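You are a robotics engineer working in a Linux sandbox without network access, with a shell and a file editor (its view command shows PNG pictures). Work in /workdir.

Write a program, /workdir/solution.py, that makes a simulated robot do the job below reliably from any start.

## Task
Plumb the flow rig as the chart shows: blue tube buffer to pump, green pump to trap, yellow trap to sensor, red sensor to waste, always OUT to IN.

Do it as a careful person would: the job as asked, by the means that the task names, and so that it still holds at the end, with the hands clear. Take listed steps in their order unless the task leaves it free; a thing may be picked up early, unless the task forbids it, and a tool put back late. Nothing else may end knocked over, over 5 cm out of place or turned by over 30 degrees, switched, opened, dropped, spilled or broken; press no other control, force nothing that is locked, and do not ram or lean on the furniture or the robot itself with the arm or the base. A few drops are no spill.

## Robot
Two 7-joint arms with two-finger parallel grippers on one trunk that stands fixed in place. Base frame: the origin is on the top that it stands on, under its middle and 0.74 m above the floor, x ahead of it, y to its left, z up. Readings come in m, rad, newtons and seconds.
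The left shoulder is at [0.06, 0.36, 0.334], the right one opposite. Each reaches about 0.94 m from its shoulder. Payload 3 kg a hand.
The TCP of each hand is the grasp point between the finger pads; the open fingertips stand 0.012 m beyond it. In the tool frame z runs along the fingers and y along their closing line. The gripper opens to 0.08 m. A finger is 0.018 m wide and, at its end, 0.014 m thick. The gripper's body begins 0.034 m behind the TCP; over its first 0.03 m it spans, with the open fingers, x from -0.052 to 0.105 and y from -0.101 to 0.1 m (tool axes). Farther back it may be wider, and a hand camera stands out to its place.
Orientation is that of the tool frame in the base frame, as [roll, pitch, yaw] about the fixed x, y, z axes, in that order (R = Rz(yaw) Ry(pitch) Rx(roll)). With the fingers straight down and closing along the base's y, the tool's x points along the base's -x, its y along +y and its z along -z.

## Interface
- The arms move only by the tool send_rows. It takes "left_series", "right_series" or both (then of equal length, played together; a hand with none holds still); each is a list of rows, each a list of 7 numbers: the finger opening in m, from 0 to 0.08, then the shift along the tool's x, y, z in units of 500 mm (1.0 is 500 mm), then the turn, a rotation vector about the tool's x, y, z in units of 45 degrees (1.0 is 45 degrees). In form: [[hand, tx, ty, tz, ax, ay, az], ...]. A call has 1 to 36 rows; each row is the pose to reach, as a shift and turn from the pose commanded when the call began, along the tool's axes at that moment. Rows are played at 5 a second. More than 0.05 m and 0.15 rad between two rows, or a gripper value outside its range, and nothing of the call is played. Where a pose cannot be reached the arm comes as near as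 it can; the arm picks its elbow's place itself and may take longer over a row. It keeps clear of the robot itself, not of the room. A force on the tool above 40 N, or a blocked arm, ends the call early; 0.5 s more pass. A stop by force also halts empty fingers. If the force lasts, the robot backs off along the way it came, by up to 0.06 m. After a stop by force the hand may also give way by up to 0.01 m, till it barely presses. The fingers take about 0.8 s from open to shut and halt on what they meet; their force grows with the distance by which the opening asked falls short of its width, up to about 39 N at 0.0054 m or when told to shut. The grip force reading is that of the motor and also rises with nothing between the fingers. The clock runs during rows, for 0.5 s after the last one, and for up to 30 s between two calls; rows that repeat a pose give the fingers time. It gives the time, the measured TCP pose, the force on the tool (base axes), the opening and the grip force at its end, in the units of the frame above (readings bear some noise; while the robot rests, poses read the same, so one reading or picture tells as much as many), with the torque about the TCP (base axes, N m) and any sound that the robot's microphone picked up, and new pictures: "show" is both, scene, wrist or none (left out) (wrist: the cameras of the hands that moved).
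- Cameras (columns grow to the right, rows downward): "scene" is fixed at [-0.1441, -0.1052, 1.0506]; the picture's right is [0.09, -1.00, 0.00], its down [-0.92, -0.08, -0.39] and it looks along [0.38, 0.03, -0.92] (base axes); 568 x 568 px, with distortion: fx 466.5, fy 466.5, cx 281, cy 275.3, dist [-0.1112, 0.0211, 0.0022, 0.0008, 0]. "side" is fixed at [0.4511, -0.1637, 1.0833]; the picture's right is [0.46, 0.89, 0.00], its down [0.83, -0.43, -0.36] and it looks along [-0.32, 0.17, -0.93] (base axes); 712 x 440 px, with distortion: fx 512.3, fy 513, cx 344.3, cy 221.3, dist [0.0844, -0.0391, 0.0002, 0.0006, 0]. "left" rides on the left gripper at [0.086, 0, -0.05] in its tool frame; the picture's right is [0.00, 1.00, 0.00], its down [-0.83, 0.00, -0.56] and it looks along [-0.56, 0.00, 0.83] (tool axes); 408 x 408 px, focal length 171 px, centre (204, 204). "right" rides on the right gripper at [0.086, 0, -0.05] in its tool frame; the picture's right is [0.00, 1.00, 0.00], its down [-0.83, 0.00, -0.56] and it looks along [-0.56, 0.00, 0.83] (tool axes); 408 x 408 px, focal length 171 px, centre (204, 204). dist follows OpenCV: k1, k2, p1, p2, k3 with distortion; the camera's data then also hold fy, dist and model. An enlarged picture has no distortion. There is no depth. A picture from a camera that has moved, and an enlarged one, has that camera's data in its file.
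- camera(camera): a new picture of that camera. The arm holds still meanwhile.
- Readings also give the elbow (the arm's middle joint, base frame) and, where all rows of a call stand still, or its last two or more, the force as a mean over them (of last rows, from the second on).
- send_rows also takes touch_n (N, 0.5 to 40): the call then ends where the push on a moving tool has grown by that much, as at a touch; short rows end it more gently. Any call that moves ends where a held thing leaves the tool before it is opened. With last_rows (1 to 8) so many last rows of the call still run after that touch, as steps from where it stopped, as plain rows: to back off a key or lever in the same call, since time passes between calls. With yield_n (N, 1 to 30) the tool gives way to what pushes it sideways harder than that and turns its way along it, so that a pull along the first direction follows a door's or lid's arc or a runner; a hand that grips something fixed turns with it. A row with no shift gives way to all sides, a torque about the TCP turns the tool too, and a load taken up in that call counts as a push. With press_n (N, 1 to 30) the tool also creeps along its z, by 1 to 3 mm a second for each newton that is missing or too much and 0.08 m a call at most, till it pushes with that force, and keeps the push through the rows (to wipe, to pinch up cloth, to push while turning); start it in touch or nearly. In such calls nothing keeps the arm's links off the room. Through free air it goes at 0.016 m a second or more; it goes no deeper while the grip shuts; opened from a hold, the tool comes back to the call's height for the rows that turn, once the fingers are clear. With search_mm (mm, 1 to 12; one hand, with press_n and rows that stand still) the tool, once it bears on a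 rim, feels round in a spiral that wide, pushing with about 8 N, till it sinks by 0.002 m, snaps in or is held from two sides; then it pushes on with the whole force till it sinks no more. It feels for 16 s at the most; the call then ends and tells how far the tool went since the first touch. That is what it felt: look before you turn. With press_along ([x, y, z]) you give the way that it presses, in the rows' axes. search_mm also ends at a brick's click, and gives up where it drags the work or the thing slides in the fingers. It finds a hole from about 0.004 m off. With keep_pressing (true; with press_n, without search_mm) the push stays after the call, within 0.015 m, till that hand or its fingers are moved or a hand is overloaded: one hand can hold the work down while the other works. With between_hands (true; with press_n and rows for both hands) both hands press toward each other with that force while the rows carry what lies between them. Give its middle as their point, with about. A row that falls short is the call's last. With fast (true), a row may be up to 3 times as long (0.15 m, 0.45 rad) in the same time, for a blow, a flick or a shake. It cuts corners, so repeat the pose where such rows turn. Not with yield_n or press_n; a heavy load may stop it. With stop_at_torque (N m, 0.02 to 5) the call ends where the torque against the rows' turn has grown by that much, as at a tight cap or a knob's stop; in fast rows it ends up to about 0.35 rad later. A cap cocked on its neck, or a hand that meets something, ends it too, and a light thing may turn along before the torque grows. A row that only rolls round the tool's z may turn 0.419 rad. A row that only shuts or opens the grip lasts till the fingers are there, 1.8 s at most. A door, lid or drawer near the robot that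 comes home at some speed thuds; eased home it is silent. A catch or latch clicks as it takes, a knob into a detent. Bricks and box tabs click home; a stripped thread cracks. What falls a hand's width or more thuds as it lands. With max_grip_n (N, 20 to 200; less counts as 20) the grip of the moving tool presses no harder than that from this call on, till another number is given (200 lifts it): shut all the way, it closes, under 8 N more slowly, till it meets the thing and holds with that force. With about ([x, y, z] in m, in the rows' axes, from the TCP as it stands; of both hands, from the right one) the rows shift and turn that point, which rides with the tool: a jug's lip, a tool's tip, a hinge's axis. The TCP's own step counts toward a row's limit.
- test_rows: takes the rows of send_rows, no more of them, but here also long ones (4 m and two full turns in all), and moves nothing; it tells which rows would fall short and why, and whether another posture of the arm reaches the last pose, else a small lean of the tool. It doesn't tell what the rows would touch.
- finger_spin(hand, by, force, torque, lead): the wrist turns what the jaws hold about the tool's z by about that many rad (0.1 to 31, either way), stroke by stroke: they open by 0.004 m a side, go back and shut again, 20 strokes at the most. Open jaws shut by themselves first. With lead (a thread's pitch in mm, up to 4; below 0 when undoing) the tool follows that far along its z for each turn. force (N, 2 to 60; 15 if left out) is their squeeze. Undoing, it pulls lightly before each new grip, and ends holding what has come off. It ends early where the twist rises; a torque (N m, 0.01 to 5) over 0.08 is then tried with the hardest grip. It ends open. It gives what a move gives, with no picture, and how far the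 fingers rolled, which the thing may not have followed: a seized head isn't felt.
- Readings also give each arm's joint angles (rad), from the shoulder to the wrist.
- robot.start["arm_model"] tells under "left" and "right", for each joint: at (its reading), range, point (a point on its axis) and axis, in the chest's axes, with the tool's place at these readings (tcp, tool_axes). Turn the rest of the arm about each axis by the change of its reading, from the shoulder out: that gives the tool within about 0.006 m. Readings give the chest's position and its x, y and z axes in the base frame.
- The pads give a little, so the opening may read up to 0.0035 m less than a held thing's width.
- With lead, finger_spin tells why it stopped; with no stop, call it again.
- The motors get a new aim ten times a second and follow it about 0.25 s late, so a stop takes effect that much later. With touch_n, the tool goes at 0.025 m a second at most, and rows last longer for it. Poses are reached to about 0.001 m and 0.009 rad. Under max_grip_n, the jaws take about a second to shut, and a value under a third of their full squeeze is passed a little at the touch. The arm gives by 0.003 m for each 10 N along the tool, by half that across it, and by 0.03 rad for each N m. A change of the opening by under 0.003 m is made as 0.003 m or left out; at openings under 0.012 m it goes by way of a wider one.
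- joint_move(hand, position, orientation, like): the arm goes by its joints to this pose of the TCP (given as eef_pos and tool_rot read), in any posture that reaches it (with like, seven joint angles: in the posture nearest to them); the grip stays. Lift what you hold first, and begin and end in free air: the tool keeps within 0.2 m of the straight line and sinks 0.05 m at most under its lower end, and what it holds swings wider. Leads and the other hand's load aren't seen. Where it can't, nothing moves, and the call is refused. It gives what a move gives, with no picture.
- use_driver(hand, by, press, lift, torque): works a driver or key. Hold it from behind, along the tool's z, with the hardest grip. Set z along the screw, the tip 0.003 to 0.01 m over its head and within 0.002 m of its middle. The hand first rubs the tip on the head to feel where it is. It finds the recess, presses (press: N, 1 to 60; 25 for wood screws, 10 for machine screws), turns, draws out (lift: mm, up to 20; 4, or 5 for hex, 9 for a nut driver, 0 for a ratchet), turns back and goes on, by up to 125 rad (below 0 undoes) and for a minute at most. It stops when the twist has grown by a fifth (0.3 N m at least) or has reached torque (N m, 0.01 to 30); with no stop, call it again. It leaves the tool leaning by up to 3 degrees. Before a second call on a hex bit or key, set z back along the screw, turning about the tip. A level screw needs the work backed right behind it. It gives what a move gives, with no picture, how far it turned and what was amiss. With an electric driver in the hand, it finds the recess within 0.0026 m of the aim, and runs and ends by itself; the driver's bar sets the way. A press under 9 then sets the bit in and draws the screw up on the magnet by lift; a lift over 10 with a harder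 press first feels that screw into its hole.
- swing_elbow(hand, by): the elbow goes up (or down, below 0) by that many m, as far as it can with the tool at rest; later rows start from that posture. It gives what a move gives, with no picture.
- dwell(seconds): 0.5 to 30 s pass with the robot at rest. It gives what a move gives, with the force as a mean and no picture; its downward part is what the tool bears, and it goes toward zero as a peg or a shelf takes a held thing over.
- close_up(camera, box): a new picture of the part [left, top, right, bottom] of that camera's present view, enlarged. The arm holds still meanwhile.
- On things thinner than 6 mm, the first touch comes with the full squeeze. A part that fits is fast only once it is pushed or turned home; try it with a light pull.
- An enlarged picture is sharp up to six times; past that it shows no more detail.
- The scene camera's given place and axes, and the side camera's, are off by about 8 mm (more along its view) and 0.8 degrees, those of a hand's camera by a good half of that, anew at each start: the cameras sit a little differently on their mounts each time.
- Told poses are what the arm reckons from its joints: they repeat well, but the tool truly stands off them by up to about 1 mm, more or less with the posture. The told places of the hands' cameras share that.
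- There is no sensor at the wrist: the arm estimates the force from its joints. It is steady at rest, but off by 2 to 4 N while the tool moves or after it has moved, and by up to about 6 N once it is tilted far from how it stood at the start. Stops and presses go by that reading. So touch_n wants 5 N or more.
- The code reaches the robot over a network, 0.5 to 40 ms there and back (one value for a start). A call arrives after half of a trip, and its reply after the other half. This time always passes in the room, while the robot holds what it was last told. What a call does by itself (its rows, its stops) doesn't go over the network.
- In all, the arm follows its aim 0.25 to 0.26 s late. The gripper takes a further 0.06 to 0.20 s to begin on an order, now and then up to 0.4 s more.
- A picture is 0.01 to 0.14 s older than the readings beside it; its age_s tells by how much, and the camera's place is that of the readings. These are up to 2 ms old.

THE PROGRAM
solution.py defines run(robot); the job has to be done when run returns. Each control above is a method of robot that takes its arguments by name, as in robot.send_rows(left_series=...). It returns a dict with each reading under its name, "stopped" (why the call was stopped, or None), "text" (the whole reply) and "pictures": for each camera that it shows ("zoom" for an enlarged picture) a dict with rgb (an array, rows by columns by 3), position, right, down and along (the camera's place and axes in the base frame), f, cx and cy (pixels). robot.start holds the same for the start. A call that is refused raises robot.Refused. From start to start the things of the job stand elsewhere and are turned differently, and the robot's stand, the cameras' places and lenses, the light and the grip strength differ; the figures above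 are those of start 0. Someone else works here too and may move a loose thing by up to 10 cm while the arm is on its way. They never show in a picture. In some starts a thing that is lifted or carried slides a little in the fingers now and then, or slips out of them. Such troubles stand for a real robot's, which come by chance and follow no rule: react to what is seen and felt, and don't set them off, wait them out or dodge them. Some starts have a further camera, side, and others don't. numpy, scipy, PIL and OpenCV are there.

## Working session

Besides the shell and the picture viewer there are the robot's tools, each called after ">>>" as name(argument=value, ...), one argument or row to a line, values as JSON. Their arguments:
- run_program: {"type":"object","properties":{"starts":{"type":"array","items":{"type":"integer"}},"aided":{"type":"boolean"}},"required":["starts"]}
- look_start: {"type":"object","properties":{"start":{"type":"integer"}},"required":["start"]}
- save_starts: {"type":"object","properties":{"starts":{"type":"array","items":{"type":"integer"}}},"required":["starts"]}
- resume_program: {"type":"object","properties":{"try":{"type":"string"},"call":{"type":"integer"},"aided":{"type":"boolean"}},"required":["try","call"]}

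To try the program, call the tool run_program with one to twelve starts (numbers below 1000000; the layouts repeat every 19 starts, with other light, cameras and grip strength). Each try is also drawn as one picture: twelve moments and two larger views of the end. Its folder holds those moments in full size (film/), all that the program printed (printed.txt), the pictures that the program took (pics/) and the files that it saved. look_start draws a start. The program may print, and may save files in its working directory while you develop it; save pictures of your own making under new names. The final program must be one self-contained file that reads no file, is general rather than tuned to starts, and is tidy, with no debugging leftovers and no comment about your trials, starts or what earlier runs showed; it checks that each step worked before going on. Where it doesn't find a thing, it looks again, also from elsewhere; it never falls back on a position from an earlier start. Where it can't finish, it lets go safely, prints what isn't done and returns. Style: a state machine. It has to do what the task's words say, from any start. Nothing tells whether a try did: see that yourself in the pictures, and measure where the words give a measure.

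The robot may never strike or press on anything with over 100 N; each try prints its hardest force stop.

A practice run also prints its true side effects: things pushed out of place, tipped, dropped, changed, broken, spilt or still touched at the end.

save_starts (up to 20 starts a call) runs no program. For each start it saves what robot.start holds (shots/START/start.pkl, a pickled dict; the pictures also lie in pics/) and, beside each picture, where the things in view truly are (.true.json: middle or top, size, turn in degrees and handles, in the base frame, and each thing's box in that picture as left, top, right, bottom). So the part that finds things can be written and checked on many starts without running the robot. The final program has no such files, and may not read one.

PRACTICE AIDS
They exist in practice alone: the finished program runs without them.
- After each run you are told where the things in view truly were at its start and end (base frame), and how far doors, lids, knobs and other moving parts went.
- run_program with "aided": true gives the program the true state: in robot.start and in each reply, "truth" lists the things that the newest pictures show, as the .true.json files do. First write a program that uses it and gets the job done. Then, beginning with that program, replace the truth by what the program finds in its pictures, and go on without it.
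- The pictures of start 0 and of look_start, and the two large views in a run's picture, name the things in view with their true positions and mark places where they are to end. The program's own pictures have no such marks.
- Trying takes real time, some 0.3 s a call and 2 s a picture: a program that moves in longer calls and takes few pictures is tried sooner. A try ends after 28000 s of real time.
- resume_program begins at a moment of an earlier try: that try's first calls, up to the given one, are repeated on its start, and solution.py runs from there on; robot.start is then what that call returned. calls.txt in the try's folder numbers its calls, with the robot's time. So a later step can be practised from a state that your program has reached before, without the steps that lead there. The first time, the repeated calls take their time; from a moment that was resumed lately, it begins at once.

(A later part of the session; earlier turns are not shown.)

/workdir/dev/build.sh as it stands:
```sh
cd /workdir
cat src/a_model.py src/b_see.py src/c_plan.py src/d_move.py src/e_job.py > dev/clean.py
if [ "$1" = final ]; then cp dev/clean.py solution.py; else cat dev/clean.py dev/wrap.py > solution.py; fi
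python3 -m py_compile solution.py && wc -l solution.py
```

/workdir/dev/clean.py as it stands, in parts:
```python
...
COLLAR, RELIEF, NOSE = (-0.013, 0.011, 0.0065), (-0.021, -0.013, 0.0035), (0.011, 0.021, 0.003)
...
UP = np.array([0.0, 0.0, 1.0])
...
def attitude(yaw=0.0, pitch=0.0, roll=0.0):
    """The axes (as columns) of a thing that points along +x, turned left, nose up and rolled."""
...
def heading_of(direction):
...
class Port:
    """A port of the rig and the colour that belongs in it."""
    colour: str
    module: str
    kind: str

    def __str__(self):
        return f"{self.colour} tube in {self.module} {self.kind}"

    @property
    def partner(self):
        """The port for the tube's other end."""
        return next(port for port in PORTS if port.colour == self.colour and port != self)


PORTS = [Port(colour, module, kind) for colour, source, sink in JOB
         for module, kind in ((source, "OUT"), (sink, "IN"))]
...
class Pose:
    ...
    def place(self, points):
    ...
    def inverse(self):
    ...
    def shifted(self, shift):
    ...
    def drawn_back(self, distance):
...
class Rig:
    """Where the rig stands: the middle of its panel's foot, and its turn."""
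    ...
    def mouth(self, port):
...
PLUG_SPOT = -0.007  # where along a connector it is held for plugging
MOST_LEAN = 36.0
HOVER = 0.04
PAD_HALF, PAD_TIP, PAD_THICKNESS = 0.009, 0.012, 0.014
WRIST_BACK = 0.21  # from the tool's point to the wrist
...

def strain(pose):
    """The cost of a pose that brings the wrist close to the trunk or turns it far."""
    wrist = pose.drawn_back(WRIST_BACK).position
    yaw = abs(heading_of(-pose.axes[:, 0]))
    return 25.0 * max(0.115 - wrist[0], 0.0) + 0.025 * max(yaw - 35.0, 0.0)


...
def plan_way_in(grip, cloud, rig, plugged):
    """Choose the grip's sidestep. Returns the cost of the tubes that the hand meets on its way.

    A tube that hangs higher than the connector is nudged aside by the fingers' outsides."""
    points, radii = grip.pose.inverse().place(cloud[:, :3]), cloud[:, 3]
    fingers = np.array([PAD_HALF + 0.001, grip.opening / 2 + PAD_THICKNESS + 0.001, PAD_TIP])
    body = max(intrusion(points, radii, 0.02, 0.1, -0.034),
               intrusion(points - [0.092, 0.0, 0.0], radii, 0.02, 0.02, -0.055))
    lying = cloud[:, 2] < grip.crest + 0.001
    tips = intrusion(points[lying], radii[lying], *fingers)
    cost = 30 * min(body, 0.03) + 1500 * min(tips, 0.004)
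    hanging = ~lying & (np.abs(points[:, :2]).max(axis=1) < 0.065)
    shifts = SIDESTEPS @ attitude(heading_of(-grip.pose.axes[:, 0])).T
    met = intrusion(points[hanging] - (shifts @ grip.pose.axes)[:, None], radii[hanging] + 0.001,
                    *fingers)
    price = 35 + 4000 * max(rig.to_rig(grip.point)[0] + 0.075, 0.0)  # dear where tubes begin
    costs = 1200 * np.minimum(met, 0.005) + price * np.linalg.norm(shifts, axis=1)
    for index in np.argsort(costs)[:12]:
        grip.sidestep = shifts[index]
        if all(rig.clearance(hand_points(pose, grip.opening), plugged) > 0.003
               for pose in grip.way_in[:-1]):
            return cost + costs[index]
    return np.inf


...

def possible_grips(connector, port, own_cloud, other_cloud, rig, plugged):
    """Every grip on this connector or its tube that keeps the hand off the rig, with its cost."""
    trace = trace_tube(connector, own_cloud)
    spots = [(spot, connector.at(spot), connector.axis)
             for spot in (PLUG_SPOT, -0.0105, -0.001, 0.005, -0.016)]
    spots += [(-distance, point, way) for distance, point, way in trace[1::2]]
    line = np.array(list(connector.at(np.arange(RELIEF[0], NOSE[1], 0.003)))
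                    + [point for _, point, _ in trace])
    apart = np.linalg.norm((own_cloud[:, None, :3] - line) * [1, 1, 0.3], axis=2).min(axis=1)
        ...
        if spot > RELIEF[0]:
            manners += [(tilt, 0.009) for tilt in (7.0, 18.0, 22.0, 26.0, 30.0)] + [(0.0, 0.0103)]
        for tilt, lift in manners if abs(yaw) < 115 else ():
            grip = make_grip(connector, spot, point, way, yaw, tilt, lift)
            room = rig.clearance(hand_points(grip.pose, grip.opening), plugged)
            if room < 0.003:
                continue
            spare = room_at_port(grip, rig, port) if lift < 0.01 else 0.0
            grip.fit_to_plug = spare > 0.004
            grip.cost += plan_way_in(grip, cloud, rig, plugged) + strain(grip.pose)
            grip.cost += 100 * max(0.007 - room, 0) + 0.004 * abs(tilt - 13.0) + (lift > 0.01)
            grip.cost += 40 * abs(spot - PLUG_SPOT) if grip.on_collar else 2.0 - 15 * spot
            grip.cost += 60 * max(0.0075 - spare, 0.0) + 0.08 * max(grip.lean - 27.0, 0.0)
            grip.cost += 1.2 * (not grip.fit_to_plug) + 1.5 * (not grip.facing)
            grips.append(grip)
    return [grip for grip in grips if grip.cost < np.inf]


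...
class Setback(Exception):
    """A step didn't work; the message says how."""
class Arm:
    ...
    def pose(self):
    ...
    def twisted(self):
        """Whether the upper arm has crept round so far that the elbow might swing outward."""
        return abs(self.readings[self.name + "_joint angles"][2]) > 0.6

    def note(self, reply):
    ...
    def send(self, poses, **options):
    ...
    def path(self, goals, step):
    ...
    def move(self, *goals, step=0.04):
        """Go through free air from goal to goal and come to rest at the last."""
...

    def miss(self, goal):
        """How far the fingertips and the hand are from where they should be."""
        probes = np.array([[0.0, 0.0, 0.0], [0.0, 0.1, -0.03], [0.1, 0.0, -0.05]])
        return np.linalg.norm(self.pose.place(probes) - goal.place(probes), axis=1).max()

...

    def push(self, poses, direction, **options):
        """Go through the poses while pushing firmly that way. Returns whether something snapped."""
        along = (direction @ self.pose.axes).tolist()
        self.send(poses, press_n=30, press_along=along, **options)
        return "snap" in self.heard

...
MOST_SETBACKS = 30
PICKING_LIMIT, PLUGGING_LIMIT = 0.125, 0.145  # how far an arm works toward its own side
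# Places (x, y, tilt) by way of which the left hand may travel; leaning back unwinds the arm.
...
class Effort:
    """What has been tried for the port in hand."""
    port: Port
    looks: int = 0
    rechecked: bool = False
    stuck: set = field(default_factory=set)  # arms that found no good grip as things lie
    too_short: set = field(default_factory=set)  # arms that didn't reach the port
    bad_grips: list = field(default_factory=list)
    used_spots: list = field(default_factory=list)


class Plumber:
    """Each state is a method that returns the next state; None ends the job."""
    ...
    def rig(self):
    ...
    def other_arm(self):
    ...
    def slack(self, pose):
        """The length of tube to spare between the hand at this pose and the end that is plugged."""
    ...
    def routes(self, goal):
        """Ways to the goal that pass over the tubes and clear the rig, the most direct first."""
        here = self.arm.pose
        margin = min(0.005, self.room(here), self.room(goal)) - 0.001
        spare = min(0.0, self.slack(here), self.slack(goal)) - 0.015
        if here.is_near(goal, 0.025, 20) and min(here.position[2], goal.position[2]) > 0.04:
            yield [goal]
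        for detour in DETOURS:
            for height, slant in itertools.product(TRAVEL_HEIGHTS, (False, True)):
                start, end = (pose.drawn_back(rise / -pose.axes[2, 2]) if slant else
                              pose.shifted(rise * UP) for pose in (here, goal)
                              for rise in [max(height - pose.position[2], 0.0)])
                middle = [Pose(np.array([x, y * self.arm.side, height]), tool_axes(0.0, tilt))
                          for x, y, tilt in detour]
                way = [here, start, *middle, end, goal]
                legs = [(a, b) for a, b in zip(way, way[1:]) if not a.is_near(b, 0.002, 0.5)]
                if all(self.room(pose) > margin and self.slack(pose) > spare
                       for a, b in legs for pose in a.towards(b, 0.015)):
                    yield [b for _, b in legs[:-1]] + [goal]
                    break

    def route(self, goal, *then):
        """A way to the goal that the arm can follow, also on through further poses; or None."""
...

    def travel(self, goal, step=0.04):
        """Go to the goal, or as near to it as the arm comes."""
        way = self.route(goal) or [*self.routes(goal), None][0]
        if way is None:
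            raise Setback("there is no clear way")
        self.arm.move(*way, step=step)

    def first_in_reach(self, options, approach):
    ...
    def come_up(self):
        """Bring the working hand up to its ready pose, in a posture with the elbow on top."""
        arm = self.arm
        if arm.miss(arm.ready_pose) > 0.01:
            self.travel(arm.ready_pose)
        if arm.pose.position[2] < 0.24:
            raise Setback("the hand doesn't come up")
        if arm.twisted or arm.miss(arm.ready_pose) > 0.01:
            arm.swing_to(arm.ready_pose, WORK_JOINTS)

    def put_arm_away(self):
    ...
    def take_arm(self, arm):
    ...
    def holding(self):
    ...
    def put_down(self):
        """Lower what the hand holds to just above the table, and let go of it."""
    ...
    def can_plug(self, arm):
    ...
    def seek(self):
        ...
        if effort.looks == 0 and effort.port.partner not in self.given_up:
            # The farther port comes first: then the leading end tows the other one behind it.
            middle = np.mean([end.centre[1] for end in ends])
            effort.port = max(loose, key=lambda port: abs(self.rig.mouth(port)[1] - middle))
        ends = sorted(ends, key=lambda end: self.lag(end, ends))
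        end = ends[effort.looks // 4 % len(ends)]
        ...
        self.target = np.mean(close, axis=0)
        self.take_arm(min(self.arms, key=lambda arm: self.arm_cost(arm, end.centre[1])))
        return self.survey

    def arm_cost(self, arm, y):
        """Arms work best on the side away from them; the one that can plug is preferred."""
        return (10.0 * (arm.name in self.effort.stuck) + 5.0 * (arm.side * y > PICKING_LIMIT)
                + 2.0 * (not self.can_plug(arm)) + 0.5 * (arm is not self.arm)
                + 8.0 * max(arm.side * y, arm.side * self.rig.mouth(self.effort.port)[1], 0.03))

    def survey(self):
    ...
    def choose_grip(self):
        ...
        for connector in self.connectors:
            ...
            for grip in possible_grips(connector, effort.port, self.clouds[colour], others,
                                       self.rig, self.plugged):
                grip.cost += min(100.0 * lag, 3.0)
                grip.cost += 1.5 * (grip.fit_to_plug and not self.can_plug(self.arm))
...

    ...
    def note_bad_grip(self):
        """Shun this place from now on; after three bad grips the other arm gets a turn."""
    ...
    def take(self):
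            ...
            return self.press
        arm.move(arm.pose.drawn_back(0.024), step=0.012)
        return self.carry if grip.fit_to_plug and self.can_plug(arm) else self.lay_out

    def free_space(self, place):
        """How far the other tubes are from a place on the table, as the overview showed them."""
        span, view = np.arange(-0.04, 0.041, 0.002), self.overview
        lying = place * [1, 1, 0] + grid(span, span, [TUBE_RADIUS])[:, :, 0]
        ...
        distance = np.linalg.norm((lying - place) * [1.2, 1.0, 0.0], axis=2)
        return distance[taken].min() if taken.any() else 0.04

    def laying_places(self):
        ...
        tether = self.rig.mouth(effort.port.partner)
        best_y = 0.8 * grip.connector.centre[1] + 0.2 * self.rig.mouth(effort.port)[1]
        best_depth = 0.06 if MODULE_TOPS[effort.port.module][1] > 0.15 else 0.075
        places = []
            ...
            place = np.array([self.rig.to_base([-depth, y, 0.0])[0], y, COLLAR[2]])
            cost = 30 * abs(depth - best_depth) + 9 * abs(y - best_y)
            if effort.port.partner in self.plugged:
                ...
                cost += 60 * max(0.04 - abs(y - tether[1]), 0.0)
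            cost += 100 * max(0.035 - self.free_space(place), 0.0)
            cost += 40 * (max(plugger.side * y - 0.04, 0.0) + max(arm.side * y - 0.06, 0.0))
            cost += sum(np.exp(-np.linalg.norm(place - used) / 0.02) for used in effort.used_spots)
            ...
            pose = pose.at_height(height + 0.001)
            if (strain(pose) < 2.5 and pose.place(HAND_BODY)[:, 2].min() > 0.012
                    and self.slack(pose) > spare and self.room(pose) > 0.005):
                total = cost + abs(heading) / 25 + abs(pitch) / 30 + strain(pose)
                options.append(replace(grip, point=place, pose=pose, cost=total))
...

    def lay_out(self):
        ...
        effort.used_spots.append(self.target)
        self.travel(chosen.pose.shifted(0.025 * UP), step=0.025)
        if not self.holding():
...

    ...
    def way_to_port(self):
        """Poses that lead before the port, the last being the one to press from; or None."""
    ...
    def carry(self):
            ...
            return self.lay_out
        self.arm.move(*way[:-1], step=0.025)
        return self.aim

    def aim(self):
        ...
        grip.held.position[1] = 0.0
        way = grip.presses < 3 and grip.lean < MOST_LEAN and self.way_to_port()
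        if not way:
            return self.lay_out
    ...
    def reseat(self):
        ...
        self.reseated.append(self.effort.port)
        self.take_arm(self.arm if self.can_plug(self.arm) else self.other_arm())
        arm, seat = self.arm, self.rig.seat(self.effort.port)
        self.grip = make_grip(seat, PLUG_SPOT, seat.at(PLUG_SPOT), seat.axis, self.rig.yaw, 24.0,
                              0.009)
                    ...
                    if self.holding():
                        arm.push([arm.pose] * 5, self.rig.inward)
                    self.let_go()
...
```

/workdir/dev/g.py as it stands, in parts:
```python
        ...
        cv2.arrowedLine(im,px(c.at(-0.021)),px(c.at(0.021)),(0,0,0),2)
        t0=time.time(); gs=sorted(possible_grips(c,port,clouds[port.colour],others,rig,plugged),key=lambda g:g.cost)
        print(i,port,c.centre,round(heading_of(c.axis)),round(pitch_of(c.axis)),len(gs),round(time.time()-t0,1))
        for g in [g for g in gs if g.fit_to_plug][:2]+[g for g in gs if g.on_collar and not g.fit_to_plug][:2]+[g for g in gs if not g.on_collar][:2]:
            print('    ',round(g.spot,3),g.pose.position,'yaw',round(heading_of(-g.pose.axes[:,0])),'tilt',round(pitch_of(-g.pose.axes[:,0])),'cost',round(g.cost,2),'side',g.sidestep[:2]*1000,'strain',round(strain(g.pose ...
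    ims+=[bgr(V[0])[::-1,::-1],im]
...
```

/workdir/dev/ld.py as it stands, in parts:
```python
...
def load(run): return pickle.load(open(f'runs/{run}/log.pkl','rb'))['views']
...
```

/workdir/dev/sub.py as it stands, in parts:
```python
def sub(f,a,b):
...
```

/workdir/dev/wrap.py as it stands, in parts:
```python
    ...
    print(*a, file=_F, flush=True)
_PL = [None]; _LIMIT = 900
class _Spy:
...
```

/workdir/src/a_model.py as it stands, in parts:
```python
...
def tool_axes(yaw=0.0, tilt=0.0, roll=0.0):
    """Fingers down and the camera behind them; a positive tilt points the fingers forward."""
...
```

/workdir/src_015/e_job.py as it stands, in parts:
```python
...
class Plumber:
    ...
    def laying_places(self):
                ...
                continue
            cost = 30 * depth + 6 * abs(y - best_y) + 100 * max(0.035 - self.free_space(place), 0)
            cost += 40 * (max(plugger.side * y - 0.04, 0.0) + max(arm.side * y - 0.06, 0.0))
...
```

```bash
cd /workdir && cat > dev/body.py <<'EOF'
import sys,re,glob,numpy as np
exec(open('src/a_model.py').read())
def nums(s): return [float(x) for x in re.findall(r'-?\d+\.?\d*(?:e-?\d+)?',s)]
ok=[];bad=[]
for f in sorted(sum([glob.glob(f'runs/{r}_start*/dev.txt') for r in sys.argv[1:]],[])):
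    for l in open(f):
        m=re.match(r'\s+#(\d+) \S+ (send|join) (l|r) .*? p \[(.*?)\] \[(.*?)\].* q \[(.*?)\] ey (\S+)(.*)',l)
        if not m: continue
        p=np.array(nums(m[4])); e=nums(m[5]); s=1 if m[3]=='l' else -1
        w=p-0.21*tool_axes(*e)[:,2]; q=nums(m[6])
        rec=(f.split('/')[1],m[1],m[3],np.round(p*[1,s,1]*1000),np.round(e),np.round(w*[1,s,1]*1000),q,round(float(m[7])*s,2),m[8][:110])
        (bad if 'near the' in l or 'body' in m[8] else ok).append(rec)
for r in bad: print(*r)
print()
for r in sorted([r for r in ok if r[5][1]<110],key=lambda r:r[5][0])[:25]: print(*r)
EOF
python3 dev/body.py 015 017 018 021 | cut -c1-250
```

```text
015_start3 74 r [224. -30.  27.] [-0. 26.  0.] [131. -29. 215.] [2.3, 0.7, -0.8, 2.7, 0.3, -0.0, 1.3] 0.14  stops so far: 1 | stopped in row 5 (right hand): the arm was blocked (arm near the robot's body); the command
015_start3 76 r [223. -30.  27.] [-0. 26.  0.] [131. -29. 215.] [2.3, 0.7, -0.8, 2.7, 0.3, -0.0, 1.3] 0.14  stops so far: 2 | stopped in row 2 (right hand): the arm was blocked (arm near the robot's body); the command
015_start3 78 r [223. -30.  28.] [-0. 26.  0.] [130. -28. 217.] [2.3, 0.7, -0.8, 2.7, 0.3, 0.0, 1.3] 0.14  stops so far: 3 | stopped in row 2 (right hand): the arm was blocked (arm near the robot's body); the command
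015_start3 486 r [224. -74.  15.] [-0. 26. -0.] [133. -75. 205.] [2.2, 0.7, -0.8, 2.5, 0.1, 0.1, 1.5] 0.12  stops so far: 4 | stopped in row 7 (right hand): the arm was blocked (arm near the robot's body); the command
017_start3 74 r [217. -42.  76.] [16. 27.  6.] [132.   5. 262.] [2.2, 0.5, -0.8, 2.8, 0.5, -0.2, 0.8] 0.17  stops so far: 1 | stopped in row 7 (right hand): the arm was blocked (arm near the robot's body); the command
017_start3 81 r [213. -30.  16.] [ 0. 26. -0.] [120. -31. 205.] [2.3, 0.7, -0.8, 2.6, 0.2, 0.0, 1.4] 0.14  stops so far: 2 | stopped in row 1 (right hand): the arm was blocked (arm near the robot's body); the command
017_start3 388 r [ 161. -101.   32.] [43. 13.  0.] [127. -68. 236.] [1.7, 0.5, -0.3, 2.6, -0.1, -0.0, 0.8] 0.15  stops so far: 3 | stopped in row 8 (right hand): the arm was blocked (arm near the robot's body); the command
017_start3 407 r [140. -76.  57.] [50. 13.  0.] [111. -40. 262.] [1.8, 0.3, -0.4, 2.7, -0.1, -0.0, 0.6] 0.18  stops so far: 4 | stopped in row 2 (right hand): the arm was blocked (arm near the robot's body); the command
018_start23 576 l [165. -57.  76.] [-32.  12.  -3.] [135. -25. 281.] [-1.2, -0.3, 2.6, 2.7, 0.3, 0.0, 0.6] 0.2  stops so far: 1 | stopped in row 12 (left hand): the arm was blocked (arm near the robot's body); the command
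018_start23 1078 l [155.  18.  21.] [60. -0. -0.] [155.  19. 231.] [1.5, 0.3, -0.1, 2.8, 0.6, 0.1, 1.9] 0.18  left hand out of reach, approached as far as the arm can: row 8 (row 8: the arm would meet the robot's body; 
021_start25 52 r [157.  73.  80.] [ 1. 21. -0.] [ 82.  74. 276.] [-0.1, -0.3, 1.5, 3.0, -0.5, 0.1, 1.9] 0.27  right hand out of reach, approached as far as the arm can: row 5 (row 5: the arm would meet the robot's body;
021_start25 54 r [158.  73.  82.] [ 1. 21. -0.] [ 83.  74. 278.] [-0.1, -0.3, 1.5, 3.0, -0.5, 0.1, 1.9] 0.27  right hand out of reach, approached as far as the arm can: row 1 (row 1: the arm would meet the robot's body;
021_start25 247 l [188. -69.  77.] [-51.  22.  -1.] [140.  -6. 271.] [1.8, 0.3, -0.4, 2.7, 0.3, -0.2, 0.3] 0.18  stops so far: 1 | stopped in row 5 (left hand): the arm was blocked (arm near the robot's body); the commande
021_start25 254 l [197. -46.  21.] [ 0. 22. -1.] [117. -44. 216.] [2.2, 0.6, -0.7, 2.6, 0.0, 0.0, 1.5] 0.14  stops so far: 2 | stopped in row 2 (left hand): the arm was blocked (arm near the robot's body); the commande
021_start27 652 r [160. -15.  20.] [ 0. 13.  0.] [113. -15. 225.] [2.0, 0.4, -0.6, 2.7, -0.2, 0.0, 1.7] 0.16  right hand out of reach, approached as far as the arm can: row 6 (row 6: the arm would meet the robot's body;
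021_start27 654 r [156. -15.  39.] [ 0. 13.  0.] [108. -15. 244.] [2.0, 0.4, -0.6, 2.7, -0.2, 0.1, 1.7] 0.18  right hand out of reach, approached as far as the arm can: row 2 (row 2: the arm would meet the robot's body;
021_start28 888 l [173.  46.  75.] [-26.  19.  -0.] [111.  77. 273.] [-1.0, -0.2, 2.7, 2.9, 1.1, -0.2, 0.1] 0.22  left hand out of reach, approached as far as the arm can: row 4 (row 4: the arm would meet the robot's body; 
021_start28 891 l [191. -33.  76.] [-18.  21.  -0.] [120.  -9. 272.] [-0.7, -0.4, 2.2, 2.8, 0.3, -0.0, 0.9] 0.2  the left forearm leant on something, up to 28 N | stops so far: 1 | stopped in row 12 (left hand): the arm wa

015_start0 455 r [  69. -173.   69.] [54. 13.  0.] [  41. -134.  273.] [1.2, 0.4, 0.3, 2.3, -0.9, 0.3, 1.3] 0.16  
015_start0 459 r [  71. -176.   52.] [54. 13.  0.] [  43. -137.  256.] [1.3, 0.5, 0.2, 2.3, -0.9, 0.3, 1.3] 0.15  
015_start0 457 r [  74. -180.   28.] [54. 13.  0.] [  47. -142.  233.] [1.3, 0.6, 0.1, 2.3, -0.9, 0.2, 1.4] 0.13  
015_start0 458 r [  74. -180.   28.] [54. 13.  0.] [  47. -142.  233.] [1.3, 0.6, 0.1, 2.3, -0.9, 0.2, 1.4] 0.13  
018_start23 843 l [  33. -113.   19.] [-110.   22.   -0.] [ 61. -40. 213.] [0.6, 0.8, 0.7, 2.3, -2.0, 0.2, 1.2] 0.16  stops so far: 1
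018_start23 844 l [  33. -113.   18.] [-111.   22.   -0.] [ 61. -40. 213.] [0.6, 0.8, 0.7, 2.3, -2.0, 0.2, 1.2] 0.16  stops so far: 1
021_start25 73 r [155.  80.  51.] [ 1. 26.  0.] [ 63.  81. 239.] [-0.4, -0.5, 2.2, 3.0, 0.6, -0.0, 1.3] 0.23  
018_start23 604 l [  42. -110.   31.] [-110.   18.    0.] [ 64. -49. 231.] [1.4, 0.5, 0.1, 2.6, -0.5, -0.2, 0.1] 0.14  stops so far: 1
018_start23 605 l [  42. -110.   31.] [-110.   18.    0.] [ 64. -49. 231.] [1.4, 0.5, 0.1, 2.6, -0.5, -0.2, 0.1] 0.14  stops so far: 1
018_start23 606 l [  42. -110.   31.] [-110.   18.    0.] [ 64. -49. 231.] [1.4, 0.5, 0.1, 2.6, -0.5, -0.2, 0.1] 0.14  stops so far: 1
018_start23 845 l [  36. -105.   40.] [-111.   22.   -0.] [ 64. -31. 235.] [0.6, 0.7, 0.7, 2.4, -2.0, 0.2, 1.2] 0.17  stops so far: 1
018_start23 841 l [ 38. -99.  57.] [-110.   22.   -0.] [ 65. -26. 252.] [0.6, 0.6, 0.7, 2.4, -1.9, 0.1, 1.2] 0.18  stops so far: 1
018_start23 607 l [  44. -103.   54.] [-110.   18.    0.] [ 66. -42. 254.] [1.3, 0.4, 0.1, 2.6, -0.5, -0.2, 0.1] 0.17  stops so far: 1
018_start23 558 l [ 46. -97.  68.] [-110.   18.    0.] [ 67. -36. 268.] [1.3, 0.3, 0.2, 2.7, -0.6, -0.2, 0.1] 0.18  
018_start23 602 l [ 47. -97.  69.] [-110.   18.    0.] [ 69. -37. 269.] [1.2, 0.3, 0.2, 2.6, -0.6, -0.1, 0.1] 0.18  stops so far: 1
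021_start25 77 r [162.  79.  38.] [ 1. 26.  0.] [ 70.  81. 226.] [-0.5, -0.5, 2.3, 3.0, 0.6, -0.1, 1.3] 0.2  
018_start23 56 r [146.  79.  53.] [19. 22. -0.] [ 71. 104. 247.] [-0.8, -0.3, 2.6, 3.0, 0.8, -0.3, 0.7] 0.2  
018_start23 821 l [ 45. -99.  68.] [-110.   22.    0.] [ 71. -25. 263.] [1.3, 0.4, 0.1, 2.7, -0.5, -0.3, 0.0] 0.17  stops so far: 1
018_start23 60 r [152.  76.  38.] [18. 22.  0.] [ 79. 101. 233.] [-0.9, -0.4, 2.6, 3.0, 0.5, -0.3, 1.0] 0.18  
021_start25 75 r [172.  79.  16.] [ 1. 26.  0.] [ 80.  80. 205.] [-0.8, -0.6, 2.5, 3.0, 0.5, -0.2, 1.3] 0.17  
021_start25 76 r [172.  79.  16.] [ 1. 26.  0.] [ 80.  80. 205.] [-0.8, -0.6, 2.5, 3.0, 0.5, -0.2, 1.3] 0.17  
018_start23 438 r [ 91. -90.  67.] [-0.  3.  0.] [ 81. -89. 276.] [1.0, 0.3, 0.4, 2.5, -0.5, 0.3, 1.9] 0.2  
021_start25 522 l [ 182. -135.   48.] [ 0. 29.  0.] [  81. -136.  232.] [2.2, 0.6, -0.7, 2.4, -0.4, 0.3, 1.9] 0.14  stops so far: 2
018_start23 435 r [ 93. -90.  68.] [0. 3. 0.] [ 82. -89. 278.] [1.0, 0.3, 0.4, 2.5, -0.5, 0.4, 1.9] 0.2  heard: pop
021_start25 53 r [157.  73.  80.] [ 1. 21. -0.] [ 82.  74. 276.] [-0.1, -0.3, 1.5, 3.0, -0.5, 0.1, 1.9] 0.27  
```

```bash
cd /workdir && cat >> dev/body.py <<'EOF'
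import matplotlib; matplotlib.use('Agg')
EOF
sed -i '$ d' dev/body.py; cat > dev/body2.py <<'EOF'
import io,contextlib
with contextlib.redirect_stdout(io.StringIO()): exec(open('dev/body.py').read())
import cv2
ims=[]
for back in (0.21,0.33):
    im=np.full((600,800,3),255,np.uint8)
    px=lambda p:(int(400-p[1]*2000),int(560-p[0]*2000))
    for x in range(0,30,5): cv2.line(im,px([x/100,-1]),px([x/100,1]),(200,200,200),1); cv2.putText(im,str(x),(2,px([x/100,0])[1]),0,0.5,(0,0,0))
    for y in range(-20,21,5): cv2.line(im,px([-1,y/100]),px([1,y/100]),(200,200,200),1); cv2.putText(im,str(y),(px([0,y/100])[0],595),0,0.5,(0,0,0))
    for L,rad in ((ok,2),(bad,6)):
        for r in L:
            p=r[3]/1000; w=r[5]/1000; b=p+(w-p)*back/0.21
            if p[2]>0.13: continue
            tw=abs(r[6][2])>1
            cv2.circle(im,px(b),rad,((255,0,255) if tw else (0,0,255)) if L is bad else ((255,150,0) if tw else (0,120,0)),-1 if L is ok else 2)
    ims.append(im)
cv2.imwrite('v/a.png',np.hstack(ims))
EOF
python3 dev/body2.py 015 017 018 021
```

```text
(no output)
```

View /workdir/v/a.png

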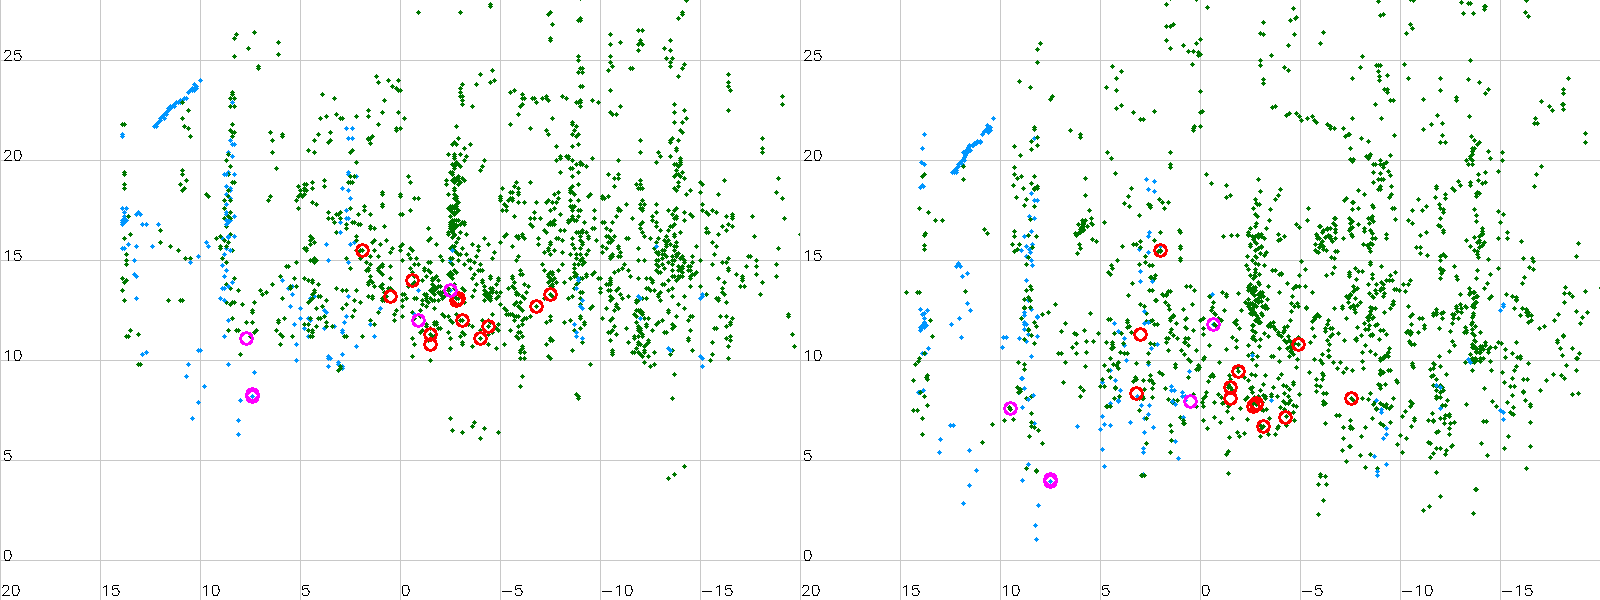

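```bash
cd /workdir && cat > dev/body3.py <<'EOF'
import io,contextlib
with contextlib.redirect_stdout(io.StringIO()): exec(open('dev/body.py').read())
sys.path.insert(0,'dev'); from kin import fk
def info(r):
    h='left' if r[2]=='l' else 'right'; s=1 if r[2]=='l' else -1
    P,R,pts,ax=fk(h,r[6],True); return pts*[1,s,1]
for r in bad:
    p=info(r); print(r[0],r[1],r[3],r[4],'elb',np.round(p[3]*1000),'p4',np.round(p[4]*1000),'wr',np.round(p[5]*1000),r[5],r[6][:3])
print()
c=[r for r in ok if -90<r[5][1]<20 and r[5][0]<140 and r[3][2]<90 and r[4][1]>18]
for r in c[::6]:
    p=info(r); print(r[0],r[1],r[3],r[4],'elb',np.round(p[3]*1000),r[5],r[6][:3])
EOF
python3 dev/body3.py 015 017 018 021; ls runs/021_start28; python3 -c "
import pickle;S=pickle.load(open('/workdir/shots/0/start.pkl','rb'));print(S['arm_model']['right'])"
```

```text
015_start3 74 [224. -30.  27.] [-0. 26.  0.] elb [-61. 136. 539.] p4 [116.  77. 193.] wr [116.  77. 193.] [131. -29. 215.] [2.3, 0.7, -0.8]
015_start3 76 [223. -30.  27.] [-0. 26.  0.] elb [-61. 136. 539.] p4 [116.  77. 193.] wr [116.  77. 193.] [131. -29. 215.] [2.3, 0.7, -0.8]
015_start3 78 [223. -30.  28.] [-0. 26.  0.] elb [-61. 136. 539.] p4 [116.  77. 193.] wr [116.  77. 193.] [130. -28. 217.] [2.3, 0.7, -0.8]
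015_start3 486 [224. -74.  15.] [-0. 26. -0.] elb [-38. 125. 539.] p4 [139.   7. 208.] wr [139.   7. 208.] [133. -75. 205.] [2.2, 0.7, -0.8]
017_start3 74 [217. -42.  76.] [16. 27.  6.] elb [-11. 162. 584.] p4 [129. 102. 222.] wr [129. 102. 222.] [132.   5. 262.] [2.2, 0.5, -0.8]
017_start3 81 [213. -30.  16.] [ 0. 26. -0.] elb [-61. 136. 539.] p4 [110.  38. 199.] wr [110.  38. 199.] [120. -31. 205.] [2.3, 0.7, -0.8]
017_start3 388 [ 161. -101.   32.] [43. 13.  0.] elb [ 56. 138. 574.] p4 [123.  41. 199.] wr [123.  41. 199.] [127. -68. 236.] [1.7, 0.5, -0.3]
017_start3 407 [140. -76.  57.] [50. 13.  0.] elb [ 54. 191. 613.] p4 [117.  55. 251.] wr [117.  55. 251.] [111. -40. 262.] [1.8, 0.3, -0.4]
018_start23 576 [165. -57.  76.] [-32.  12.  -3.] elb [ 41. 195. 615.] p4 [119.  54. 257.] wr [119.  54. 257.] [135. -25. 281.] [-1.2, -0.3, 2.6]
018_start23 1078 [155.  18.  21.] [60. -0. -0.] elb [ 80. 189. 612.] p4 [108.  94. 232.] wr [108.  94. 232.] [155.  19. 231.] [1.5, 0.3, -0.1]
021_start25 52 [157.  73.  80.] [ 1. 21. -0.] elb [-19. 269. 638.] p4 [112. 146. 288.] wr [112. 146. 288.] [ 82.  74. 276.] [-0.1, -0.3, 1.5]
021_start25 54 [158.  73.  82.] [ 1. 21. -0.] elb [-19. 269. 638.] p4 [112. 146. 288.] wr [112. 146. 288.] [ 83.  74. 278.] [-0.1, -0.3, 1.5]
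021_start25 247 [188. -69.  77.] [-51.  22.  -1.] elb [ 54. 191. 614.] p4 [117.  55. 251.] wr [117.  55. 251.] [140.  -6. 271.] [1.8, 0.3, -0.4]
021_start25 254 [197. -46.  21.] [ 0. 22. -1.] elb [-33. 142. 559.] p4 [103.  34. 207.] wr [103.  34. 207.] [117. -44. 216.] [2.2, 0.6, -0.7]
021_start27 652 [160. -15.  20.] [ 0. 13.  0.] elb [ 25. 172. 599.] p4 [123.  61. 235.] wr [123.  61. 235.] [113. -15. 225.] [2.0, 0.4, -0.6]
021_start27 654 [156. -15.  39.] [ 0. 13.  0.] elb [ 25. 172. 599.] p4 [123.  61. 235.] wr [123.  61. 235.] [108. -15. 244.] [2.0, 0.4, -0.6]
021_start28 888 [173.  46.  75.] [-26.  19.  -0.] elb [ 16. 227. 629.] p4 [ 34. 118. 252.] wr [ 34. 118. 252.] [111.  77. 273.] [-1.0, -0.2, 2.7]
021_start28 891 [191. -33.  76.] [-18.  21.  -0.] elb [-25. 201. 606.] p4 [ 96.  85. 251.] wr [ 96.  85. 251.] [120.  -9. 272.] [-0.7, -0.4, 2.2]

015_start0 123 [207. -99.  54.] [29. 30.  0.] elb [-47. 137. 547.] [116. -48. 236.] [2.3, 0.7, -1.0]
015_start0 386 [212. -32.  20.] [-14.  26.  -0.] elb [-46. 152. 562.] [123. -56. 208.] [2.3, 0.6, -0.8]
015_start3 77 [223. -30.  27.] [-0. 26.  0.] elb [-61. 136. 539.] [131. -29. 215.] [2.3, 0.7, -0.8]
015_start3 143 [221. -85.  16.] [33. 30. -0.] elb [-21. 116. 535.] [133. -29. 198.] [2.1, 0.7, -0.7]
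015_start3 205 [223. -61.  16.] [-0. 26. -0.] elb [-38. 125. 539.] [131. -62. 204.] [2.2, 0.7, -0.8]
015_start3 287 [223.   0.  41.] [ 0. 26. -0.] elb [-32. 153. 570.] [130.  -1. 230.] [2.3, 0.6, -1.0]
015_start3 312 [223.  -0.  16.] [-4. 26.  0.] elb [-25. 143. 562.] [131.  -7. 205.] [2.2, 0.6, -0.8]
015_start3 351 [206. -44.  52.] [ 2. 26.  0.] elb [ -3. 163. 587.] [115. -40. 241.] [2.2, 0.5, -0.9]
015_start3 396 [ 221. -102.   16.] [26. 26. -0.] elb [-14. 116. 539.] [138. -62. 204.] [2.1, 0.7, -0.8]
015_start3 485 [223. -75.  41.] [-0. 26. -0.] elb [-46. 152. 562.] [132. -76. 230.] [2.3, 0.6, -0.8]
015_start3 510 [215. -69.  37.] [10. 26. -0.] elb [-25. 143. 562.] [126. -52. 227.] [2.2, 0.6, -0.8]
015_start3 767 [222.  -3.  15.] [-11.  26.   0.] elb [-25. 143. 562.] [131. -21. 204.] [2.2, 0.6, -0.8]
017_start3 82 [213. -30.  16.] [ 0. 26. -0.] elb [-61. 136. 539.] [120. -31. 205.] [2.3, 0.7, -0.8]
017_start3 190 [169. -92.  69.] [64. 30.  0.] elb [ -3. 135. 562.] [123.   3. 251.] [2.1, 0.6, -0.8]
017_start3 558 [211. -75.  15.] [-1. 26. -0.] elb [-14. 116. 539.] [119. -73. 204.] [2.1, 0.7, -0.8]
018_start19 264 [266. -81.  50.] [ 0. 37. -0.] elb [-60. 122. 522.] [139. -82. 217.] [2.3, 0.8, -1.0]
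018_start23 843 [  33. -113.   19.] [-110.   22.   -0.] elb [253. 163. 509.] [ 61. -40. 213.] [0.6, 0.8, 0.7]
021_start25 252 [198. -46.  16.] [ 0. 22. -0.] elb [-33. 142. 559.] [119. -45. 211.] [2.2, 0.6, -0.7]
021_start25 277 [202. -41.  17.] [-28.  22.  -0.] elb [-31. 126. 543.] [133.  -2. 212.] [2.2, 0.7, -0.9]
021_start25 375 [201. -60.  44.] [-0. 31. -0.] elb [-75. 148. 543.] [ 92. -61. 223.] [2.4, 0.7, -0.9]
021_start26 406 [208. -98.  16.] [-7. 26.  0.] elb [-21. 116. 535.] [115. -87. 204.] [2.1, 0.7, -0.7]
021_start27 63 [210. -16.  28.] [-0. 28.  0.] elb [-59. 163. 566.] [111. -15. 213.] [2.4, 0.6, -0.9]
021_start27 493 [178. -75.  42.] [ 0. 21. -0.] elb [-19. 161. 581.] [101. -75. 238.] [2.2, 0.5, -0.7]
021_start27 807 [198.   7.  38.] [-38.  22.   0.] elb [-23. 170. 587.] [135. -42. 232.] [2.3, 0.5, -0.9]
021_start28 394 [208. -43.  27.] [-17.  22.  -0.] elb [ -3. 135. 562.] [134. -20. 222.] [2.1, 0.6, -0.8]
021_start28 531 [212. -61.  28.] [-0. 32.  0.] elb [-54. 136. 543.] [101. -60. 205.] [2.3, 0.7, -0.9]
021_start29 55 [214.  53.  16.] [-33.  26.   0.] elb [-67. 164. 562.] [136.   5. 204.] [2.4, 0.6, -0.8]
021_start29 165 [192. -44.  37.] [-24.  26.  -0.] elb [-46. 152. 562.] [108.  -7. 226.] [2.3, 0.6, -0.8]
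calls.txt
dev.txt
film
film.png
log.pkl
pics
printed.txt
solution.py
{'at': [0.09338, -0.1323, 0.08203, 2.03174, 0.01117, 1.24407, 0.17191], 'range': [[-2.86234, 2.86234], [-1.72788, 1.72788], [-2.86234, 2.86234], [0.10472, 3.03687], [-2.86234, 2.86234], [-0.57596, 3.12414], [-3.64774, 2.07694]], 'point': [[0.06, -0.36, 0.0], [0.06, -0.36, 0.0], [0.0185, -0.3639, 0.3133], [0.099, -0.3496, 0.3241], [0.4832, -0.2822, 0.2781], [0.4832, -0.2822, 0.2781], [0.5697, -0.2673, 0.1709]], 'axis': [[0.0, 0.0, 1.0], [-0.0933, 0.9956, 0.0], [-0.1314, -0.0123, 0.9913], [-0.1738, 0.9847, -0.0108], [0.9326, 0.1611, -0.3231], [-0.1702, 0.9854, -0.0002], [-0.0023, -0.0006, -1.0]], 'slides': [False, False, False, False, False, False, False], 'tcp': [0.5694, -0.2674, 0.0709], 'tool_axes': [[-1.0, 0.0008, 0.0023], [0.0008, 1.0, -0.0006], [-0.0023, -0.0006, -1.0]]}
```

```bash
cd /workdir && cp -r src src_021 && cat dev/sub.py && cat > /tmp/p1.py <<'EOF'
exec(open('dev/sub.py').read())
sub('c', '''MOST_LEAN = 36.0
''', '''MOST_LEAN = 36.0
SHOULDER = np.array([0.06, 0.36, 0.334])  # the left one
''')
sub('c', '''def strain(pose):
    """The cost of a pose that brings the wrist close to the trunk or turns it far."""
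    wrist = pose.drawn_back(WRIST_BACK).position
    yaw = abs(heading_of(-pose.axes[:, 0]))
    return 25.0 * max(0.115 - wrist[0], 0.0) + 0.025 * max(yaw - 35.0, 0.0)
''', '''def trunk_gap(pose, side):
    """How much room the trunk leaves the wrist of the arm on that side, up to what is ample."""
    x, y, _ = pose.drawn_back(WRIST_BACK).position
    return min(x + 0.6 * max(abs(side * y + 0.03) - 0.05, 0.0), 0.15)


def strain(pose, side):
    """The cost of a pose that brings the wrist close to trunk or shoulder, or turns it far."""
    wrist = pose.drawn_back(WRIST_BACK).position * [1, side, 1]
    yaw = abs(heading_of(-pose.axes[:, 0]))
    return (15.0 * (0.15 - trunk_gap(pose, side)) + 20.0 * max(0.115 - wrist[0], 0.0)
            + 60.0 * max(0.29 - np.linalg.norm(wrist - SHOULDER), 0.0)
            + 0.025 * max(yaw - 35.0, 0.0))
''')
sub('c', '''    @property
    def widths(self):''', '''    @property
    def by_the_rim(self):
        """Whether the collar has slid so far forward that a push would pull it from the jaws."""
        return self.held.inverse().position[0] < COLLAR[0] - 0.003

    @property
    def widths(self):''')
sub('c', "lying = cloud[:, 2] < grip.crest + 0.001", "lying = cloud[:, 2] < grip.crest + 0.005")
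sub('c', "A tube that hangs higher than the connector is", "A tube that hangs well above the connector is")
sub('c', "def possible_grips(connector, port, own_cloud, other_cloud, rig, plugged):", "def possible_grips(connector, port, own_cloud, other_cloud, rig, plugged, side):")
sub('c', "strain(grip.pose)", "strain(grip.pose, side)")
sub('c', '''            grip.fit_to_plug = spare > 0.004
''', '''            grip.fit_to_plug = spare > 0.004 and (spot == PLUG_SPOT or abs(skew) < 15)
''')

sub('d', '''        """Whether the upper arm has crept round so far that the elbow might swing outward."""
        return abs(self.readings[self.name + "_joint angles"][2]) > 0.6
''', '''        """Whether upper arm or forearm has crept round so far that it may run out of travel."""
        joints = self.readings[self.name + "_joint angles"]
        return abs(joints[2]) > 0.6 or abs(joints[4]) > 1.5

    @property
    def load(self):
        return np.linalg.norm(self.readings[self.name + "_contact_force"])
''')
sub('d', '''    def miss(self, goal):''', '''    def haul(self, goals, limit):
        """Draw a tube slowly from goal to goal. If it catches, slacken it and return False."""
        poses, passed = self.path(goals, 0.02), [self.pose]
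        while poses:
            stopped = self.send(poses[:36], touch_n=limit)["stopped"]
            count = np.argmin([self.miss(pose) for pose in poses[:36]]) + 1 if stopped else 36
            passed += poses[:count]
            if stopped and "as much as was asked" not in stopped:
                raise Setback(stopped)
            if stopped and self.load > limit - 1.5:
                self.move(*passed[:-4:-1][1:], step=0.01)
                return False
            poses = self.path(poses[count:], 0.025)
        self.move(goals[-1])
        return True

    def raise_whole(self, height):
        """Turn the whole arm about its shoulder, till the hand is that high; the wrist rests."""
        shoulder = Pose(SHOULDER * [1, self.side, 1], np.eye(3))
        poses = [shoulder @ Pose(np.zeros(3), attitude(roll=-self.side * roll))
                 @ shoulder.inverse() @ self.pose for roll in range(0, 60, 4)]
        self.move(*[pose for pose in poses if pose.position[2] < height])

    def miss(self, goal):''')
sub('d', '''    def push(self, poses, direction, **options):
        """Go through the poses while pushing firmly that way. Returns whether something snapped."""
        along = (direction @ self.pose.axes).tolist()
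        self.send(poses, press_n=30, press_along=along, **options)''', '''    def push(self, poses, direction, force=30, **options):
        """Go through the poses while pushing firmly that way. Returns whether something snapped."""
        along = (direction @ self.pose.axes).tolist()
        self.send(poses, press_n=force, press_along=along, **options)''')

sub('e', "PICKING_LIMIT, PLUGGING_LIMIT = 0.125, 0.145  # how far an arm works toward its own side", "PLUGGING_LIMIT = 0.145  # how far toward its own side an arm can plug")
sub('e', '''    looks: int = 0
''', '''    looks: int = 0
    snags: int = 0
''')
sub('e', '''        here = self.arm.pose
        margin =''', '''        here, side = self.arm.pose, self.arm.side
        gap = min(trunk_gap(here, side), trunk_gap(goal, side)) - 0.008
        margin =''')
sub('e', "middle = [Pose(np.array([x, y * self.arm.side, height])", "middle = [Pose(np.array([x, y * side, height])")
sub('e', '''self.slack(pose) > spare
                       for a, b in legs''', '''self.slack(pose) > spare
                       and trunk_gap(pose, side) > gap
                       for a, b in legs''')
sub('e', '''    def travel(self, goal, step=0.04):
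        """Go to the goal, or as near to it as the arm comes."""
        way = self.route(goal) or [*self.routes(goal), None][0]
        if way is None:
            raise Setback("there is no clear way")
        self.arm.move(*way, step=step)
''', '''    def travel(self, goal):
        """Go to the goal, or as near to it as the arm comes."""
        way = self.route(goal) or [*self.routes(goal), None][0]
        if way is None:
            raise Setback("there is no clear way")
        self.follow(*way)

    def follow(self, *way):
        """Go along a way; with a tube in the hand, gently enough not to pull the others out."""
        if not (self.holding() and self.plugged):
            self.arm.move(*way, step=0.025 if self.holding() else 0.04)
        elif not self.arm.haul(way, min(6.0 + 1.5 * self.effort.snags ** 2, 30.0)):
            self.effort.snags += 1
            self.note_bad_grip()
            self.put_down()
            raise Setback("the tube is caught")
''')
sub('e', '''        if arm.pose.position[2] < 0.24:
            raise Setback("the hand doesn't come up")
''', '''        if arm.pose.position[2] < 0.24:
            arm.raise_whole(0.31)
        if arm.pose.position[2] < 0.24:
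            raise Setback("the hand doesn't come up")
''')
sub('e', "self.arm_cost(arm, end.centre[1])", "self.arm_cost(arm, end.centre)")
sub('e', '''    def arm_cost(self, arm, y):
        """Arms work best on the side away from them; the one that can plug is preferred."""
        return (10.0 * (arm.name in self.effort.stuck) + 5.0 * (arm.side * y > PICKING_LIMIT)
                + 2.0 * (not self.can_plug(arm)) + 0.5 * (arm is not self.arm)
                + 8.0 * max(arm.side * y, arm.side * self.rig.mouth(self.effort.port)[1], 0.03))
''', '''    def arm_cost(self, arm, place):
        """Arms work best on the side away from them; the one that can plug is preferred."""
        ys = arm.side * np.array([place[1], self.rig.mouth(self.effort.port)[1]])
        return (10.0 * (arm.name in self.effort.stuck) + 2.0 * (not self.can_plug(arm))
                + 2.0 * strain(Pose(place + 0.008 * UP, tool_axes(0.0, 13.0)), arm.side)
                + 0.5 * (arm is not self.arm) + 8.0 * max(*ys, 0.03))
''')
sub('e', '''                                       self.rig, self.plugged):
                grip.cost''', '''                                       self.rig, self.plugged, self.arm.side):
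                grip.cost''')
sub('e', '''        arm.move(arm.pose.drawn_back(0.024), step=0.012)
        return self.carry''', '''        self.follow(arm.pose.drawn_back(0.024))
        return self.carry''')
sub('e', "span, view = np.arange(-0.04, 0.041, 0.002), self.overview", "span, view = np.arange(-0.05, 0.051, 0.002), self.overview")
sub('e', "return distance[taken].min() if taken.any() else 0.04", "return distance[taken].min(initial=0.05)")
sub('e', '''        best_y = 0.8 * grip.connector.centre[1] + 0.2 * self.rig.mouth(effort.port)[1]
''', '''        best_y = (arm.pose.position[1] + self.rig.mouth(effort.port)[1]) / 2
''')
sub('e', "+ 9 * abs(y - best_y)", "+ 6 * abs(y - best_y)")
sub('e', '''            cost += 100 * max(0.035 - self.free_space(place), 0.0)
''', '''            for other in self.connectors:  # stay clear of the tube's other end, without crossing it
                way = np.sign(grip.connector.centre[1] - other.centre[1])
                cost += 70 * abs(way) * np.clip(0.05 - way * (y - other.centre[1]), 0.0, 0.05)
            cost += 70 * (0.05 - self.free_space(place))
''')
sub('e', '''            if (strain(pose) < 2.5 and pose''', '''            hardship = strain(pose, arm.side)
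            if (hardship < 3.0 and pose''')
sub('e', "abs(pitch) / 30 + strain(pose)", "abs(pitch) / 30 + hardship")
sub('e', "self.travel(chosen.pose.shifted(0.025 * UP), step=0.025)", "self.travel(chosen.pose.shifted(0.025 * UP))")
sub('e', "self.arm.move(*way[:-1], step=0.025)", "self.follow(*way[:-1])")
sub('e', '''        way = grip.presses < 3 and grip.lean < MOST_LEAN and self.way_to_port()
''', '''        sound = grip.presses < 3 and grip.lean < MOST_LEAN + 6 and not grip.by_the_rim
        way = sound and self.way_to_port()
''')
sub('e', '''        self.take_arm(self.arm if self.can_plug(self.arm) else self.other_arm())
        arm, seat = self.arm, self.rig.seat(self.effort.port)
''', '''        y = self.rig.mouth(self.effort.port)[1]
        self.take_arm(self.arm if self.arm.side * y < 0.05 else self.other_arm())
        arm, seat = self.arm, self.rig.seat(self.effort.port)
''')
sub('e', "arm.push([arm.pose] * 5, self.rig.inward)", "arm.push([arm.pose] * 5, self.rig.inward, force=22)")
EOF
python3 /tmp/p1.py && sed -i 's/_LIMIT = 900/_LIMIT = 1200/' dev/wrap.py && sed -i 's/others,rig,plugged),key/others,rig,plugged,1 if v["cam"]=="left" else -1),key/; s/strain(g.pose)/strain(g.pose,1 if v["cam"]=="left" else -1)/' dev/g.py && sh dev/build.sh
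```

```text
def sub(f,a,b):
    f=f if '/' in f else 'src/'+{'a':'a_model','b':'b_see','c':'c_plan','d':'d_move','e':'e_job'}[f]+'.py'
    s=open(f).read(); assert s.count(a)==1,(f,a,s.count(a)); open(f,'w').write(s.replace(a,b))
1624 solution.py
```

```bash
cd /workdir && cat > dev/x_up.py <<'EOF'
def run(robot):
    p = Plumber(robot); arm = p.arm = p.arms[1]; arm.rig = Rig(0.28, 0, 0, 0); arm.opening = 0.08
    print(arm.pose.position, arm.readings['right_joint angles'])
    arm.raise_whole(0.31)
    print(arm.pose.position, arm.readings['right_joint angles'], arm.readings['text'][-200:])
    p.come_up()
    print(arm.pose.position, arm.readings['right_joint angles'], arm.twisted)
EOF
cat dev/clean.py dev/x_up.py > solution.py
```

```text
(no output)
```

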